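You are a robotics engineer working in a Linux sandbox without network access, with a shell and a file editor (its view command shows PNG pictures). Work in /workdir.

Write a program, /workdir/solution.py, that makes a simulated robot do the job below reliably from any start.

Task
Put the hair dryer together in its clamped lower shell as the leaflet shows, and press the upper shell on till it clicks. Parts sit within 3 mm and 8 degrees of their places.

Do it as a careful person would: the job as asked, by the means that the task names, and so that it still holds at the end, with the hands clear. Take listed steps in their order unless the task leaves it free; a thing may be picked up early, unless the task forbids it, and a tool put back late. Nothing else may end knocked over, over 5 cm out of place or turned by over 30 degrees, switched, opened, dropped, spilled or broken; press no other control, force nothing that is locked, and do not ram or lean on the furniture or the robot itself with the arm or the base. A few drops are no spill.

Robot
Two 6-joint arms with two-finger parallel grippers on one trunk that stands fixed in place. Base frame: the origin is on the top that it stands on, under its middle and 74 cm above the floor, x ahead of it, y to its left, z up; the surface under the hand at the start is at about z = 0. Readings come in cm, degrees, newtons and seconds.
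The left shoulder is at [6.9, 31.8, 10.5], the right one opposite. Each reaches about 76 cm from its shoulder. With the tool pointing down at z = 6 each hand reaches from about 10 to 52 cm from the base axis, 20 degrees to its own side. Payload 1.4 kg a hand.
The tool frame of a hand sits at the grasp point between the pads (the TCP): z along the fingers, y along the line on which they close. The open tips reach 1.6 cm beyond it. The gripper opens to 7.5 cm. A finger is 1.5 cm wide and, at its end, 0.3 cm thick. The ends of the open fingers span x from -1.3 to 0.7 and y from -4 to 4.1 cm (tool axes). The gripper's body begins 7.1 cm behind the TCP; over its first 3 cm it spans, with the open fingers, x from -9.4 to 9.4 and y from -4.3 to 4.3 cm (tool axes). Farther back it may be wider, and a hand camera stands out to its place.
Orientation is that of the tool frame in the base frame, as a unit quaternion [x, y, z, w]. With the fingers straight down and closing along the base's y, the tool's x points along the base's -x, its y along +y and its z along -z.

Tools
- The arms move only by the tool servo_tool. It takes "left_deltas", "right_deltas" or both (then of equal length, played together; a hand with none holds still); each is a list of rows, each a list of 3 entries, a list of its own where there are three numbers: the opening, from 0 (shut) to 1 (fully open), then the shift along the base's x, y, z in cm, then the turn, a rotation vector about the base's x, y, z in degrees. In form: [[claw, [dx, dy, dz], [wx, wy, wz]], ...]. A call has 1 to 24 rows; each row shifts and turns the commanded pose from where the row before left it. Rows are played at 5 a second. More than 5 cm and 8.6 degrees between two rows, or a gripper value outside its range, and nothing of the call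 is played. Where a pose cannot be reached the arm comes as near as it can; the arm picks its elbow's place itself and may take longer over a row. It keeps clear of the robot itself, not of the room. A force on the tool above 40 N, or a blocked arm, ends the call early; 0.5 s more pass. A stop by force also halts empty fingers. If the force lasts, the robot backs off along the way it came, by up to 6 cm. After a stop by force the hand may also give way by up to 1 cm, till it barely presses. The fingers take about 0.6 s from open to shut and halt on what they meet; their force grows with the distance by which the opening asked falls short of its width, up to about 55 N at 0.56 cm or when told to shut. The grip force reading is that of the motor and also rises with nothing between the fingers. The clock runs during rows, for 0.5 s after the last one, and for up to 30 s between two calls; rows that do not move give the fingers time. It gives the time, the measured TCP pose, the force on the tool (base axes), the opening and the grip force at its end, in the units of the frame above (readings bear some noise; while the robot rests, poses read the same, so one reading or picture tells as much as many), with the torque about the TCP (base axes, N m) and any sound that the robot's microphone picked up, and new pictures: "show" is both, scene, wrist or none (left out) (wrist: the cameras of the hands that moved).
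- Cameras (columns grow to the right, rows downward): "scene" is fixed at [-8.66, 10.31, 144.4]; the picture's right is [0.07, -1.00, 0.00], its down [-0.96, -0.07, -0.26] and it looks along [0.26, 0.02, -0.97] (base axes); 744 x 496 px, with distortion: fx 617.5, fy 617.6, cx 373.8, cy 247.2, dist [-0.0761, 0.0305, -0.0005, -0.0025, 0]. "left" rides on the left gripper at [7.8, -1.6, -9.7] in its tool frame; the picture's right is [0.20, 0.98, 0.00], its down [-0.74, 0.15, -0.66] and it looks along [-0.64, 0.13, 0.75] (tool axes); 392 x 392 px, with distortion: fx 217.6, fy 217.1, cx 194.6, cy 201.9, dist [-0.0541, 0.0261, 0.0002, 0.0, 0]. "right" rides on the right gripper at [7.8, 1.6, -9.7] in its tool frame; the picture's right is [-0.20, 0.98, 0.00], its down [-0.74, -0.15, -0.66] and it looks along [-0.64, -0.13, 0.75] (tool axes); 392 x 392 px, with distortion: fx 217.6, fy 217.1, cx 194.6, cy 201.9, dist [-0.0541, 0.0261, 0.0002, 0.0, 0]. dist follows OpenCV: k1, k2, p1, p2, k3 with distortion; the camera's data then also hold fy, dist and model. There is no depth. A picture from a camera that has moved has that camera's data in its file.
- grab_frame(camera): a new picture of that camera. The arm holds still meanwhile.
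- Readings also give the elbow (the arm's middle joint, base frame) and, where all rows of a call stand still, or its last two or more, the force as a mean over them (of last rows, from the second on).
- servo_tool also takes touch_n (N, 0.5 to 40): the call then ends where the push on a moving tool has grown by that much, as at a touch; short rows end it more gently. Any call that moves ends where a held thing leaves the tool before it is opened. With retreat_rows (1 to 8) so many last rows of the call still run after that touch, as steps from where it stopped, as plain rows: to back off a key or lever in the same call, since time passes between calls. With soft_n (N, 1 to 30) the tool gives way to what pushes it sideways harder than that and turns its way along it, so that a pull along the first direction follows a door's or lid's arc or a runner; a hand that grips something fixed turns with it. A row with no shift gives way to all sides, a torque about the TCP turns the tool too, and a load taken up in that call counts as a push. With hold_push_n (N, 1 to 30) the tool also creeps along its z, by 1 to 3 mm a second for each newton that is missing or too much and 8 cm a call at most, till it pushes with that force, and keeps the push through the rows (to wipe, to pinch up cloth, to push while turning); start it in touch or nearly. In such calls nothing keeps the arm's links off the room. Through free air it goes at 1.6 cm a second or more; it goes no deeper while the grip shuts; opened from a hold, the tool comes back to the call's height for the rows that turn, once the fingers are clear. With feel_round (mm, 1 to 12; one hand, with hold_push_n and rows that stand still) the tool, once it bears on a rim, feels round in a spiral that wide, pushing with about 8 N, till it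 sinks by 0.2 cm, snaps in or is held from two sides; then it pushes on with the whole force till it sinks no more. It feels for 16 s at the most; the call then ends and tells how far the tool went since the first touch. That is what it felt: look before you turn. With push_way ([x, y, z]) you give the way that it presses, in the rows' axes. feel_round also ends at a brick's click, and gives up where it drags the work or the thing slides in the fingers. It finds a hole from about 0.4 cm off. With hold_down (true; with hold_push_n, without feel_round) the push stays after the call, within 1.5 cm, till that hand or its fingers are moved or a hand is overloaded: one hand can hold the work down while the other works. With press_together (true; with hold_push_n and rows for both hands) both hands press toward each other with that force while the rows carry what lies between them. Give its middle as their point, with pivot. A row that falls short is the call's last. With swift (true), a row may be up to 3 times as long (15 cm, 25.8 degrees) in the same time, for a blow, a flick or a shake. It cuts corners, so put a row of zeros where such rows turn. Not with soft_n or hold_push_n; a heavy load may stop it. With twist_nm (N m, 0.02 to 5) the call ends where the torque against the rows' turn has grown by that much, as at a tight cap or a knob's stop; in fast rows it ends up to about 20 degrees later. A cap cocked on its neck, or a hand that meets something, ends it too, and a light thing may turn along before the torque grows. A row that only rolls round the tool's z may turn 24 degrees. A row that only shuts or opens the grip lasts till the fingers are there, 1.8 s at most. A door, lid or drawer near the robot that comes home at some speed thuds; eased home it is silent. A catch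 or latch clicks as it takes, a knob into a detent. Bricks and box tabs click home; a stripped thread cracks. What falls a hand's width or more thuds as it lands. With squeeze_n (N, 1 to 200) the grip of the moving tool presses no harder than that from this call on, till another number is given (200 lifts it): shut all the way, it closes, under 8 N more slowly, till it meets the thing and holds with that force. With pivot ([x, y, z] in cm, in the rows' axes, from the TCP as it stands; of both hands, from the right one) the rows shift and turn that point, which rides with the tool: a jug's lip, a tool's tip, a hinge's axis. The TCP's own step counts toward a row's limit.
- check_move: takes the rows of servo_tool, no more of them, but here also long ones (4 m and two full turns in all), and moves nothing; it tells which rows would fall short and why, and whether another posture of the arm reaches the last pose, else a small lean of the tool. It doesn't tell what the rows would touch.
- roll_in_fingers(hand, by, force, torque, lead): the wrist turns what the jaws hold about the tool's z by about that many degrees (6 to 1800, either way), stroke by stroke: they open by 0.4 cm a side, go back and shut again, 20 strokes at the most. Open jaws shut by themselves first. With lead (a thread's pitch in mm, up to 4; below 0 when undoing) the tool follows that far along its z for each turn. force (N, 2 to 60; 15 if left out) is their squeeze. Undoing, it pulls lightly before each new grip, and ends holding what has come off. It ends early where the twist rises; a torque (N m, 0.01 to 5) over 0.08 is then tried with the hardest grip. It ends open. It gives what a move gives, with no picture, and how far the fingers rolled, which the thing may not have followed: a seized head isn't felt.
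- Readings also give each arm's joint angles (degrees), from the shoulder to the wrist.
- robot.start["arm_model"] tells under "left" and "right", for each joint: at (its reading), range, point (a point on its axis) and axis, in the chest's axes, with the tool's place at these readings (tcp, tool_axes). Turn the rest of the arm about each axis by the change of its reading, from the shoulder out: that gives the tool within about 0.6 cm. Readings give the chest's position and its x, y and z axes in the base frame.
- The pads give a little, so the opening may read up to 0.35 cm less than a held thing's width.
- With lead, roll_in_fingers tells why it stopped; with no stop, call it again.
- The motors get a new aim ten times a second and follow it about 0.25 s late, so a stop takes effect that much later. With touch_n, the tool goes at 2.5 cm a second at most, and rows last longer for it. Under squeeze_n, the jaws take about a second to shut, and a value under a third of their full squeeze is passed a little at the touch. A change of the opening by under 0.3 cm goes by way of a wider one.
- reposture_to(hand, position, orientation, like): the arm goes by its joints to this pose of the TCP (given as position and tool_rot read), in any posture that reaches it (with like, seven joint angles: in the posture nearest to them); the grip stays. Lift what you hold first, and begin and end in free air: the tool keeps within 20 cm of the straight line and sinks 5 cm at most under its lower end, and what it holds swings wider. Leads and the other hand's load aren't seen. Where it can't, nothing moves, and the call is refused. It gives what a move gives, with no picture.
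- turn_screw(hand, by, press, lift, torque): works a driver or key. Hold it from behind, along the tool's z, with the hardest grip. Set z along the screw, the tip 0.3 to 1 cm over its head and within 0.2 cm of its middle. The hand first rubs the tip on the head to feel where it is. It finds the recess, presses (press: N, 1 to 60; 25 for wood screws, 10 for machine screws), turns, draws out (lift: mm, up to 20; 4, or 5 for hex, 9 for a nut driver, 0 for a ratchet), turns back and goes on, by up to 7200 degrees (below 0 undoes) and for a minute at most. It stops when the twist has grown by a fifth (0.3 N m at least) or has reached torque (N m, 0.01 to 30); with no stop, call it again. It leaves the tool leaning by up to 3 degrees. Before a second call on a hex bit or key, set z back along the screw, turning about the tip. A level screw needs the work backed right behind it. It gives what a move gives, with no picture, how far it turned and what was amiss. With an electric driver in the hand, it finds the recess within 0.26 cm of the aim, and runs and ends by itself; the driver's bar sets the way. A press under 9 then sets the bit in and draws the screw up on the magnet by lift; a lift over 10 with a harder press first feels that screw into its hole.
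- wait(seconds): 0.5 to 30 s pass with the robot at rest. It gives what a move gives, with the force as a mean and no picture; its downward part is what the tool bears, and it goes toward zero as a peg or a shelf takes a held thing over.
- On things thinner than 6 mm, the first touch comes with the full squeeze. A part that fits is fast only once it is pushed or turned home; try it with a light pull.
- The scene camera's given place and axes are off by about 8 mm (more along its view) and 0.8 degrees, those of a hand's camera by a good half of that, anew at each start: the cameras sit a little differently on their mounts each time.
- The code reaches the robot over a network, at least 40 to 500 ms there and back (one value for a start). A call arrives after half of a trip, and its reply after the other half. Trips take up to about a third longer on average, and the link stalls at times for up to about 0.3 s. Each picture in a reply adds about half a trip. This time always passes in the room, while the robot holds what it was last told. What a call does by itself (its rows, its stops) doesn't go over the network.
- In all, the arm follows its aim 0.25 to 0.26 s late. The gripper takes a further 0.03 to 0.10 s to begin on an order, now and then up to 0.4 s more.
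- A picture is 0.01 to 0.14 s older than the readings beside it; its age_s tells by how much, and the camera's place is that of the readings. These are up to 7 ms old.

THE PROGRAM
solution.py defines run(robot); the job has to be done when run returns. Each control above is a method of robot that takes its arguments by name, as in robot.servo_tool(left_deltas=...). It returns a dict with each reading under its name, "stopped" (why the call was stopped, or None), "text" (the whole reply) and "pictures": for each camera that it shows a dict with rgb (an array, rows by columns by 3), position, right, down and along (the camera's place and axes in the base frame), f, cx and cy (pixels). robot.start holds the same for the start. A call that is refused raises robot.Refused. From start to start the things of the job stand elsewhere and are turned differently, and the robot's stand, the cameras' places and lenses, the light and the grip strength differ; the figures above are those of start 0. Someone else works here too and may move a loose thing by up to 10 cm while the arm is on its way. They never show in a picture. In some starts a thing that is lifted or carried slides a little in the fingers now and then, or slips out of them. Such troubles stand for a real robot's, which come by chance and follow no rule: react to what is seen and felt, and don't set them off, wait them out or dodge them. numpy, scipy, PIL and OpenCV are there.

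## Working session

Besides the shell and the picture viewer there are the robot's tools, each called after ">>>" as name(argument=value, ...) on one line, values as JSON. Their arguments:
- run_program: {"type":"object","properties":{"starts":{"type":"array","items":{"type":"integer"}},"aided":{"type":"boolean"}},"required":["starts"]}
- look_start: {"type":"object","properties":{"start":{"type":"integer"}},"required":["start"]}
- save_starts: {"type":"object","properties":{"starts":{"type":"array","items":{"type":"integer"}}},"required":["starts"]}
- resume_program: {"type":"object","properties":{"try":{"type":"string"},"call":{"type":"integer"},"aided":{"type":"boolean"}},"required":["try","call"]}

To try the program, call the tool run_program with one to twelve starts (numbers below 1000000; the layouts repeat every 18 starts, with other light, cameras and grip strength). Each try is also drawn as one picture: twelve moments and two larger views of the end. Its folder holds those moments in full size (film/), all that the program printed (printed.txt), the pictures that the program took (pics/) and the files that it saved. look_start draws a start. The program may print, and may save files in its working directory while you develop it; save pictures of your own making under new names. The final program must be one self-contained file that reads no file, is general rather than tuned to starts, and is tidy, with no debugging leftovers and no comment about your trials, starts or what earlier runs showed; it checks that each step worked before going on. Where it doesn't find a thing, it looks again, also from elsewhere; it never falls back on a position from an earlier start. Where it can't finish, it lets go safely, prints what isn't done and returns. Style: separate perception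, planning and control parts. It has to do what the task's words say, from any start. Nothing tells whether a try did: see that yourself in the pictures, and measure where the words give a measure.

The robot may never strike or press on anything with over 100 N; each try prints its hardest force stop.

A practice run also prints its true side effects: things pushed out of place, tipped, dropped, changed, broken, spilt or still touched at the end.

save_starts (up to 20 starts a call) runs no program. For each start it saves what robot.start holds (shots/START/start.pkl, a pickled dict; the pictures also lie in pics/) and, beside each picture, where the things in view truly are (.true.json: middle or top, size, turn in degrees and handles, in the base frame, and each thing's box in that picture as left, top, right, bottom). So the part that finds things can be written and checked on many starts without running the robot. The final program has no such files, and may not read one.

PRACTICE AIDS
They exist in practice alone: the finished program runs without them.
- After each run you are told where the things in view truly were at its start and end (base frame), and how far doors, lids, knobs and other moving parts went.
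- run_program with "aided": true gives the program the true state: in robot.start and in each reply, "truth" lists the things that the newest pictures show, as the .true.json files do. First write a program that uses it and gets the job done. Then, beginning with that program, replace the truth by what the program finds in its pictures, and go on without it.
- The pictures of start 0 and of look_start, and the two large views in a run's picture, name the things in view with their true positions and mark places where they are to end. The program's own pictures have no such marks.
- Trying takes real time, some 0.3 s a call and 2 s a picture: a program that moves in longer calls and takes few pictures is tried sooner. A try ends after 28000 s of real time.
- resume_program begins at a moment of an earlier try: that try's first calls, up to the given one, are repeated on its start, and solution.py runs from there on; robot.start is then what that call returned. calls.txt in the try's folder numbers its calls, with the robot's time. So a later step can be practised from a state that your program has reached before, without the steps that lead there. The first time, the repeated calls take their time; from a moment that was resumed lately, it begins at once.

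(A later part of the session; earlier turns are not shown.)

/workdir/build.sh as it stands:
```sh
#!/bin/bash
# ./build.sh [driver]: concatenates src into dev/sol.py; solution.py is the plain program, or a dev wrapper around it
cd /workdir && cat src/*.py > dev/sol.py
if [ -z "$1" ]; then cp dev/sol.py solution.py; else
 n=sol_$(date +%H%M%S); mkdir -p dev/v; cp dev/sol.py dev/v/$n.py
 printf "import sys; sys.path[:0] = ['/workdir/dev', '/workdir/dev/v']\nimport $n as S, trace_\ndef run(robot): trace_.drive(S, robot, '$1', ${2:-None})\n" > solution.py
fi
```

```bash
cd /workdir && printf 'def run(robot):\n    pass\n' > solution.py
```

```text
(no output)
```

>>> resume_program(try="043_start145", call=607, aided=true)

```text
start 145: the program ran to its end; ended at 806 s after 0 calls; force stops 0; side effects: none; picture: runs/049_start145/film.png
truly, at the start (base frame, cm): nozzle grille middle [31.5, 39.0, 3.0], turned -90.0 degrees; lint filter middle [32.5, 44.0, 4.1], turned -90.0 degrees; intake grille middle [32.5, 49.0, 4.1], turned -90.0 degrees; heater coil middle [16.0, 38.5, 2.6], turned 138.0 degrees; fan motor middle [29.3, 26.7, 4.2], turned -23.0 degrees; cool-air button middle [43.3, 5.3, 1.6], turned -141.0 degrees; heat switch middle [17.8, 14.4, 1.6], turned 125.0 degrees; speed switch middle [35.6, 2.3, 1.6], turned 19.0 degrees; capacitor middle [38.7, 9.3, 1.1], turned -75.0 degrees; cord sleeve middle [28.5, -31.5, 1.2], turned -160.0 degrees; upper dryer shell middle [54.7, -26.5, 2.2], turned 99.0 degrees; clean sled middle [30.0, 91.0, 1.6], turned -90.0 degrees; taped drive lid middle [42.1, 87.0, 2.5], turned -90.0 degrees
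truly, at the end (base frame, cm): nozzle grille middle [40.5, 31.3, 5.1], turned -90.0 degrees; lint filter middle [40.5, 16.4, 5.1], turned -90.0 degrees; intake grille middle [40.5, 15.0, 5.1], turned -90.0 degrees; heater coil middle [40.5, 27.5, 5.1], turned -90.0 degrees; fan motor middle [40.5, 20.2, 5.1], turned -90.0 degrees; cool-air button middle [34.9, 19.4, 5.5], turned -90.0 degrees; heat switch middle [32.6, 19.4, 5.5], turned 90.0 degrees; speed switch middle [30.3, 19.4, 5.5], turned 90.0 degrees; capacitor middle [27.8, 19.4, 5.0], turned -90.0 degrees; cord sleeve middle [24.2, 19.5, 5.2], turned -90.0 degrees; upper dryer shell middle [54.7, -26.5, 2.2], turned 99.0 degrees; leaflet middle [62.4, 17.0, 13.3], turned -90.0 degrees
```

>>> resume_program(try="043_start146", call=529, aided=true)

```text
start 146: the program ran to its end; ended at 893 s after 0 calls; force stops 0; side effects: none; picture: runs/050_start146/film.png
truly, at the start (base frame, cm): nozzle grille middle [26.5, 34.0, 3.0], turned -90.0 degrees; lint filter middle [27.5, 39.0, 4.1], turned -90.0 degrees; intake grille middle [27.5, 44.0, 4.1], turned -90.0 degrees; heater coil middle [34.1, 50.8, 2.8], turned 93.0 degrees; fan motor middle [15.1, 17.9, 3.6], turned 154.0 degrees; cool-air button middle [29.4, 2.5, 1.6], turned 125.0 degrees; heat switch middle [37.5, 1.3, 1.6], turned -99.0 degrees; speed switch middle [7.7, -2.1, 1.6], turned -122.0 degrees; cord sleeve middle [11.9, -12.8, 1.2], turned 119.0 degrees; upper dryer shell middle [45.9, -28.6, 2.2], turned 92.0 degrees; leaflet middle [54.0, 15.3, 13.3], turned -96.0 degrees
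truly, at the end (base frame, cm): nozzle grille middle [35.5, 26.3, 5.1], turned -90.0 degrees; lint filter middle [35.5, 11.4, 5.1], turned -90.0 degrees; intake grille middle [35.5, 10.0, 5.2], turned -90.0 degrees; heater coil middle [35.5, 22.5, 5.2], turned -90.0 degrees; fan motor middle [35.5, 15.2, 5.1], turned -90.0 degrees; cool-air button middle [29.9, 14.4, 5.5], turned -91.0 degrees; heat switch middle [27.6, 14.4, 5.5], turned -90.0 degrees; speed switch middle [25.3, 14.4, 5.5], turned 90.0 degrees; capacitor middle [22.8, 14.4, 5.0], turned -89.0 degrees; cord sleeve middle [19.2, 14.3, 5.2], turned -90.0 degrees; upper dryer shell middle [45.9, -28.6, 2.2], turned 92.0 degrees; leaflet middle [54.0, 15.3, 13.3], turned -96.0 degrees
```

>>> resume_program(try="043_start149", call=557, aided=true)

```text
start 149: the program ran to its end; ended at 762 s after 0 calls; force stops 0; side effects: none; picture: runs/051_start149/film.png
truly, at the start (base frame, cm): nozzle grille middle [31.5, 39.0, 3.0], turned -90.0 degrees; lint filter middle [32.5, 44.0, 4.1], turned -90.0 degrees; intake grille middle [32.5, 49.0, 4.1], turned -90.0 degrees; heater coil middle [20.8, 58.3, 2.6], turned -60.0 degrees; fan motor middle [59.2, 54.9, 3.6], turned 96.0 degrees; cool-air button middle [28.4, 6.9, 1.6], turned 131.0 degrees; heat switch middle [28.5, -30.7, 1.7], turned 138.0 degrees; speed switch middle [41.1, 9.6, 1.6], turned -124.0 degrees; capacitor middle [31.2, 25.9, 1.7], turned -91.0 degrees; cord sleeve middle [15.2, -17.3, 1.2], turned -29.0 degrees; upper dryer shell middle [41.1, -16.6, 2.2], turned -89.0 degrees; clean sled middle [30.0, 91.0, 1.6], turned -90.0 degrees; taped drive lid middle [42.1, 87.0, 2.5], turned -90.0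 degrees
truly, at the end (base frame, cm): nozzle grille middle [40.5, 31.3, 5.1], turned -90.0 degrees; lint filter middle [40.5, 16.4, 5.1], turned -90.0 degrees; intake grille middle [40.5, 15.2, 5.1], turned -90.0 degrees; heater coil middle [40.5, 27.5, 5.2], turned -90.0 degrees; fan motor middle [40.5, 20.2, 5.2], turned -90.0 degrees; cool-air button middle [34.9, 19.4, 5.5], turned -90.0 degrees; heat switch middle [32.6, 19.4, 5.5], turned 90.0 degrees; speed switch middle [30.3, 19.4, 5.5], turned -90.0 degrees; capacitor middle [27.8, 19.4, 5.0], turned -90.0 degrees; cord sleeve middle [24.2, 19.5, 5.2], turned -90.0 degrees; upper dryer shell middle [41.1, -16.6, 2.2], turned -89.0 degrees; leaflet middle [59.4, 17.9, 13.3], turned -97.0 degrees
```

```bash
cd /workdir && ./build.sh && cmp solution.py runs/043_start140/solution.py && echo restored
```

```text
restored
```

```bash
cd /workdir && cmp solution.py runs/043_start140/solution.py && echo "solution.py is the tried program" && ls runs | tail -4
```

```text
solution.py is the tried program
048_start144
049_start145
050_start146
051_start149
```

```bash
cd /workdir && printf 'def run(robot):\n    pass\n' > solution.py
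```

```text
(no output)
```

>>> resume_program(try="043_start147", call=483, aided=true)

```text
start 147: the program ran to its end; ended at 646 s after 0 calls; force stops 0; side effects: none; picture: runs/052_start147/film.png
truly, at the start (base frame, cm): nozzle grille middle [31.5, 29.0, 3.0], turned -90.0 degrees; lint filter middle [32.5, 34.0, 4.1], turned -90.0 degrees; intake grille middle [32.5, 39.0, 4.1], turned -90.0 degrees; heater coil middle [58.8, 39.3, 2.6], turned -152.0 degrees; fan motor middle [35.1, 48.3, 3.6], turned -72.0 degrees; cool-air button middle [40.9, 1.4, 1.6], turned 32.0 degrees; speed switch middle [55.0, -13.9, 1.6], turned 51.0 degrees; capacitor middle [44.6, -6.9, 1.1], turned -20.0 degrees; cord sleeve middle [41.4, -44.9, 1.2], turned -86.0 degrees; upper dryer shell middle [40.1, -25.5, 2.2], turned -90.0 degrees; leaflet middle [60.4, 10.7, 13.3], turned -91.0 degrees
truly, at the end (base frame, cm): nozzle grille middle [40.5, 21.3, 5.1], turned -90.0 degrees; lint filter middle [40.5, 6.4, 5.1], turned -90.0 degrees; intake grille middle [40.5, 5.2, 5.1], turned -90.0 degrees; heater coil middle [40.5, 17.5, 5.2], turned -90.0 degrees; fan motor middle [40.5, 10.2, 5.2], turned -90.0 degrees; cool-air button middle [34.9, 9.4, 5.5], turned 89.0 degrees; heat switch middle [32.6, 9.4, 5.5], turned -90.0 degrees; speed switch middle [30.3, 9.4, 5.5], turned 90.0 degrees; capacitor middle [27.8, 9.4, 5.0], turned -90.0 degrees; cord sleeve middle [24.2, 9.4, 5.2], turned -90.0 degrees; upper dryer shell middle [40.1, -25.5, 2.2], turned -90.0 degrees; leaflet middle [61.0, 11.8, 13.3], turned -90.0 degrees
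```

>>> resume_program(try="043_start148", call=528, aided=true)

```text
start 148: the program ran to its end; ended at 797 s after 0 calls; force stops 0; side effects: none; picture: runs/053_start148/film.png
truly, at the start (base frame, cm): nozzle grille middle [31.5, 39.0, 3.0], turned -90.0 degrees; lint filter middle [32.5, 44.0, 4.1], turned -90.0 degrees; intake grille middle [32.5, 49.0, 4.1], turned -90.0 degrees; heater coil middle [44.3, 62.3, 2.6], turned -125.0 degrees; fan motor middle [23.9, 55.7, 3.6], turned -176.0 degrees; cool-air button middle [8.2, 8.2, 1.6], turned 179.0 degrees; heat switch middle [19.1, 1.1, 1.6], turned 45.0 degrees; speed switch middle [55.8, -15.6, 1.6], turned -6.0 degrees; capacitor middle [40.7, 2.9, 1.1], turned -29.0 degrees; cord sleeve middle [32.7, -32.7, 1.2], turned -83.0 degrees; upper dryer shell middle [40.1, -15.5, 2.2], turned -90.0 degrees; clean sled middle [30.0, 91.0, 1.6], turned -90.0 degrees; taped drive lid middle [42.1, 87.0, 2.5], turned -90.0 degrees
truly, at the end (base frame, cm): nozzle grille middle [40.5, 31.3, 5.1], turned -90.0 degrees; lint filter middle [40.5, 16.4, 5.1], turned -90.0 degrees; intake grille middle [40.5, 15.0, 5.2], turned -90.0 degrees; heater coil middle [40.5, 27.5, 5.1], turned -90.0 degrees; fan motor middle [40.5, 20.2, 5.1], turned -90.0 degrees; cool-air button middle [34.9, 19.4, 5.5], turned -91.0 degrees; heat switch middle [32.6, 19.4, 5.5], turned 90.0 degrees; speed switch middle [30.3, 19.4, 5.5], turned 90.0 degrees; capacitor middle [27.8, 19.4, 5.0], turned -90.0 degrees; cord sleeve middle [24.2, 19.4, 5.2], turned -90.0 degrees; upper dryer shell middle [40.1, -15.5, 2.2], turned -90.0 degrees; leaflet middle [60.7, 18.9, 13.3], turned -93.0 degrees
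```

```bash
cd /workdir && ./build.sh && cmp solution.py runs/043_start140/solution.py && echo restored
```

```text
restored
```

View /workdir/runs/043_start147/film.png

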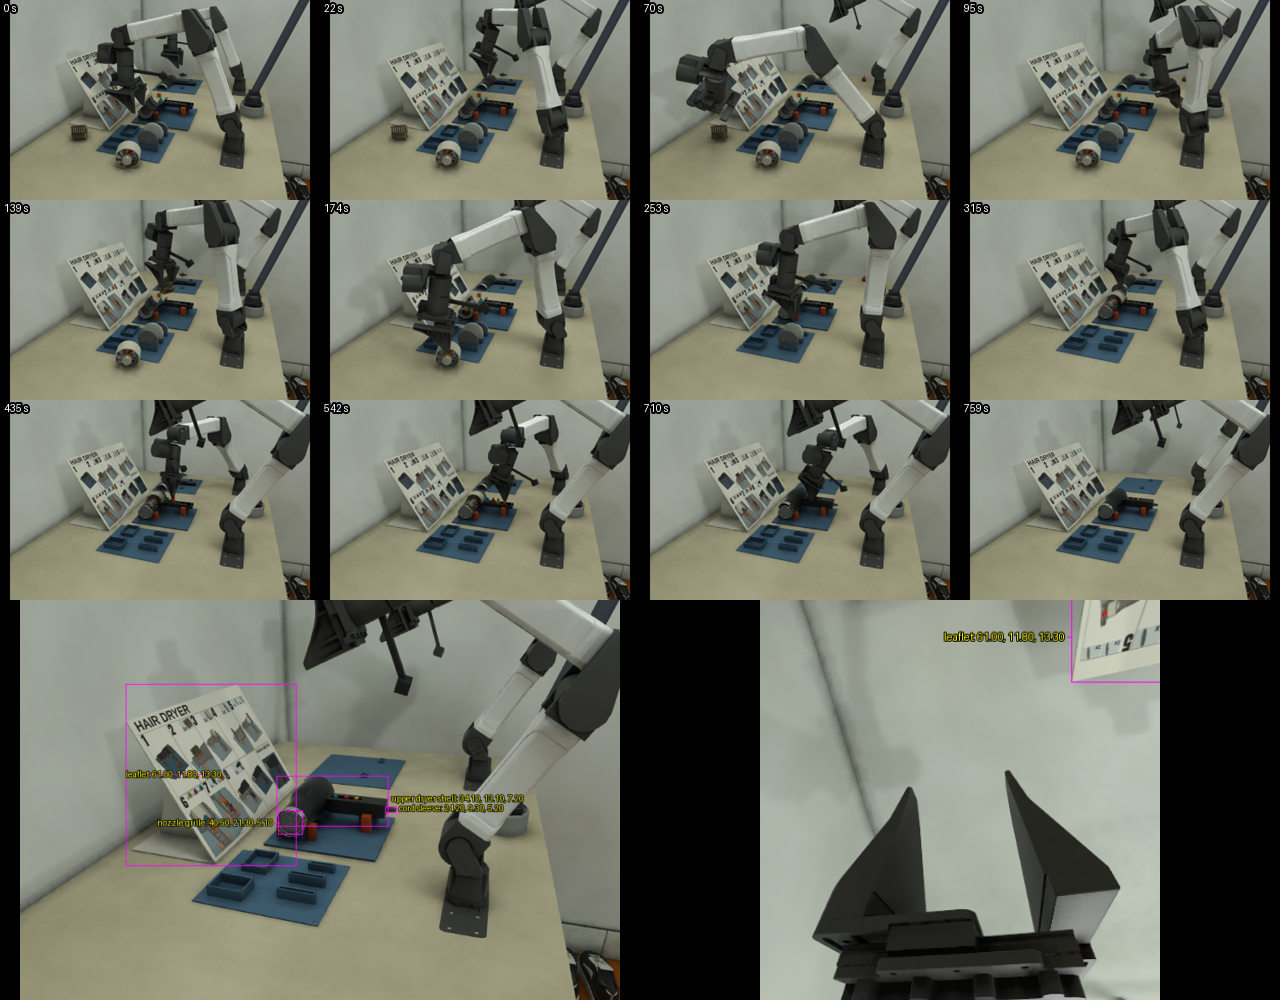

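View /workdir/runs/043_start148/film.png

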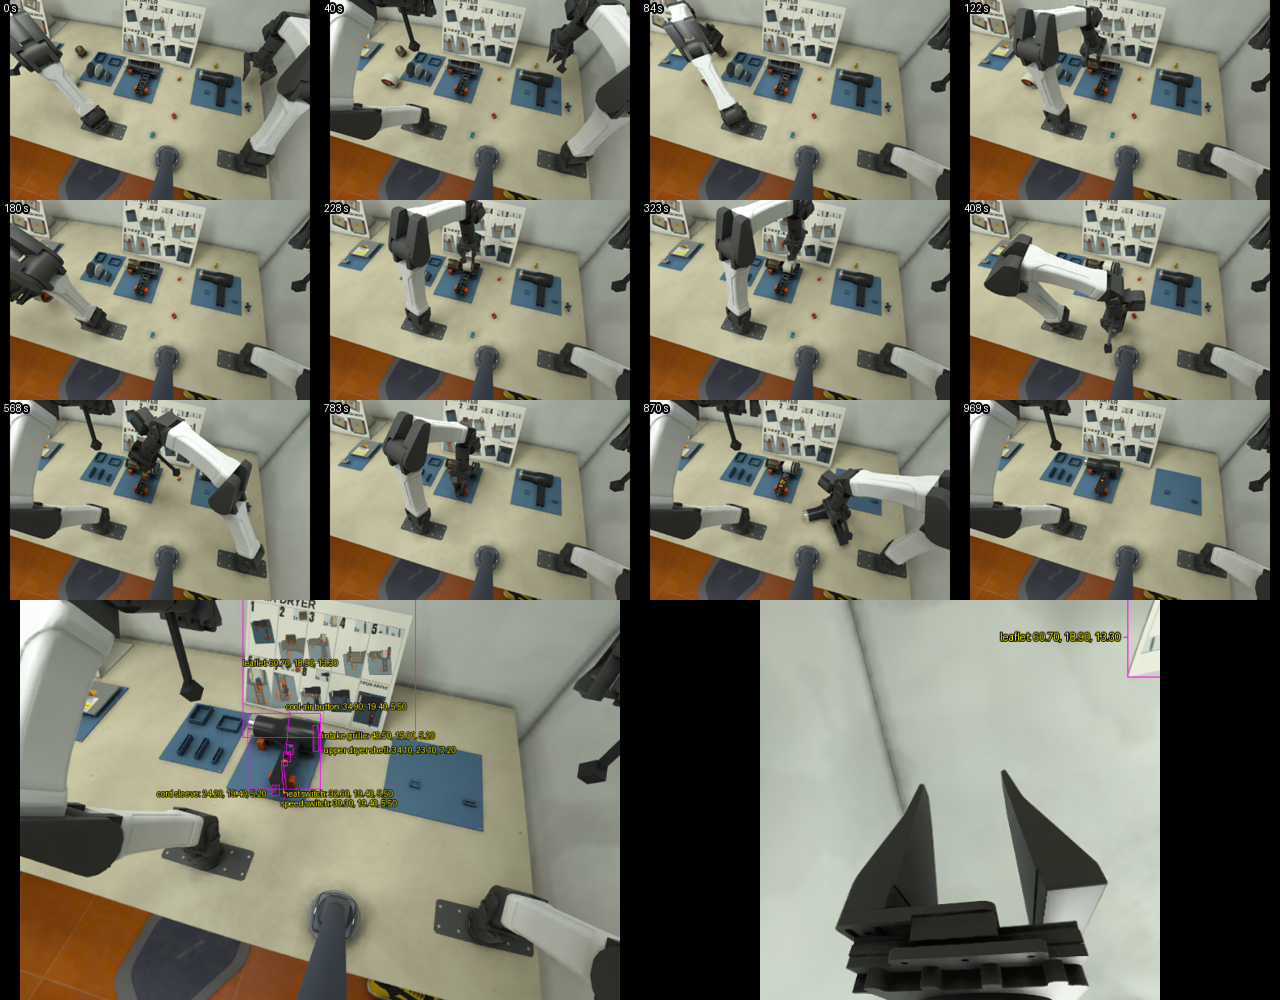

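```bash
cd /workdir && grep -nE "open\(|pickle|truth|np\.load|imread|imwrite|sys\.path|TODO|debug" solution.py; echo "--- prints"; grep -n "print(" solution.py; echo "--- comments on trials?"; grep -nEi "(#|\"\"\").*(trial|earlier run|start [0-9])" solution.py; echo "--- long lines: $(awk 'length>120' solution.py | wc -l)"; wc -l solution.py; for s in 140 141 142 143 144 145 146 147 148 149; do cmp solution.py runs/043_start$s/solution.py; done; echo same; ls runs/043_start147/pics | grep scene | grep png | tr '\n' ' '; ls runs/043_start147/film
```

```text
--- prints
2483:                print(f'{part.name}: {setback}')
2512:                print(f'pressing: {setback}')
2546:            print('The hair dryer is assembled and its upper shell has clicked home.')
2549:            print(f'Not done: {setback}. Parts that are not in their places: {missing}.')
--- comments on trials?
--- long lines: 0
2554 solution.py
same
000_scene.png 004_scene.png 00_0s.png
01_22s.png
02_70s.png
03_95s.png
04_139s.png
05_174s.png
06_253s.png
07_315s.png
08_435s.png
09_542s.png
10_710s.png
11_759s.png
```

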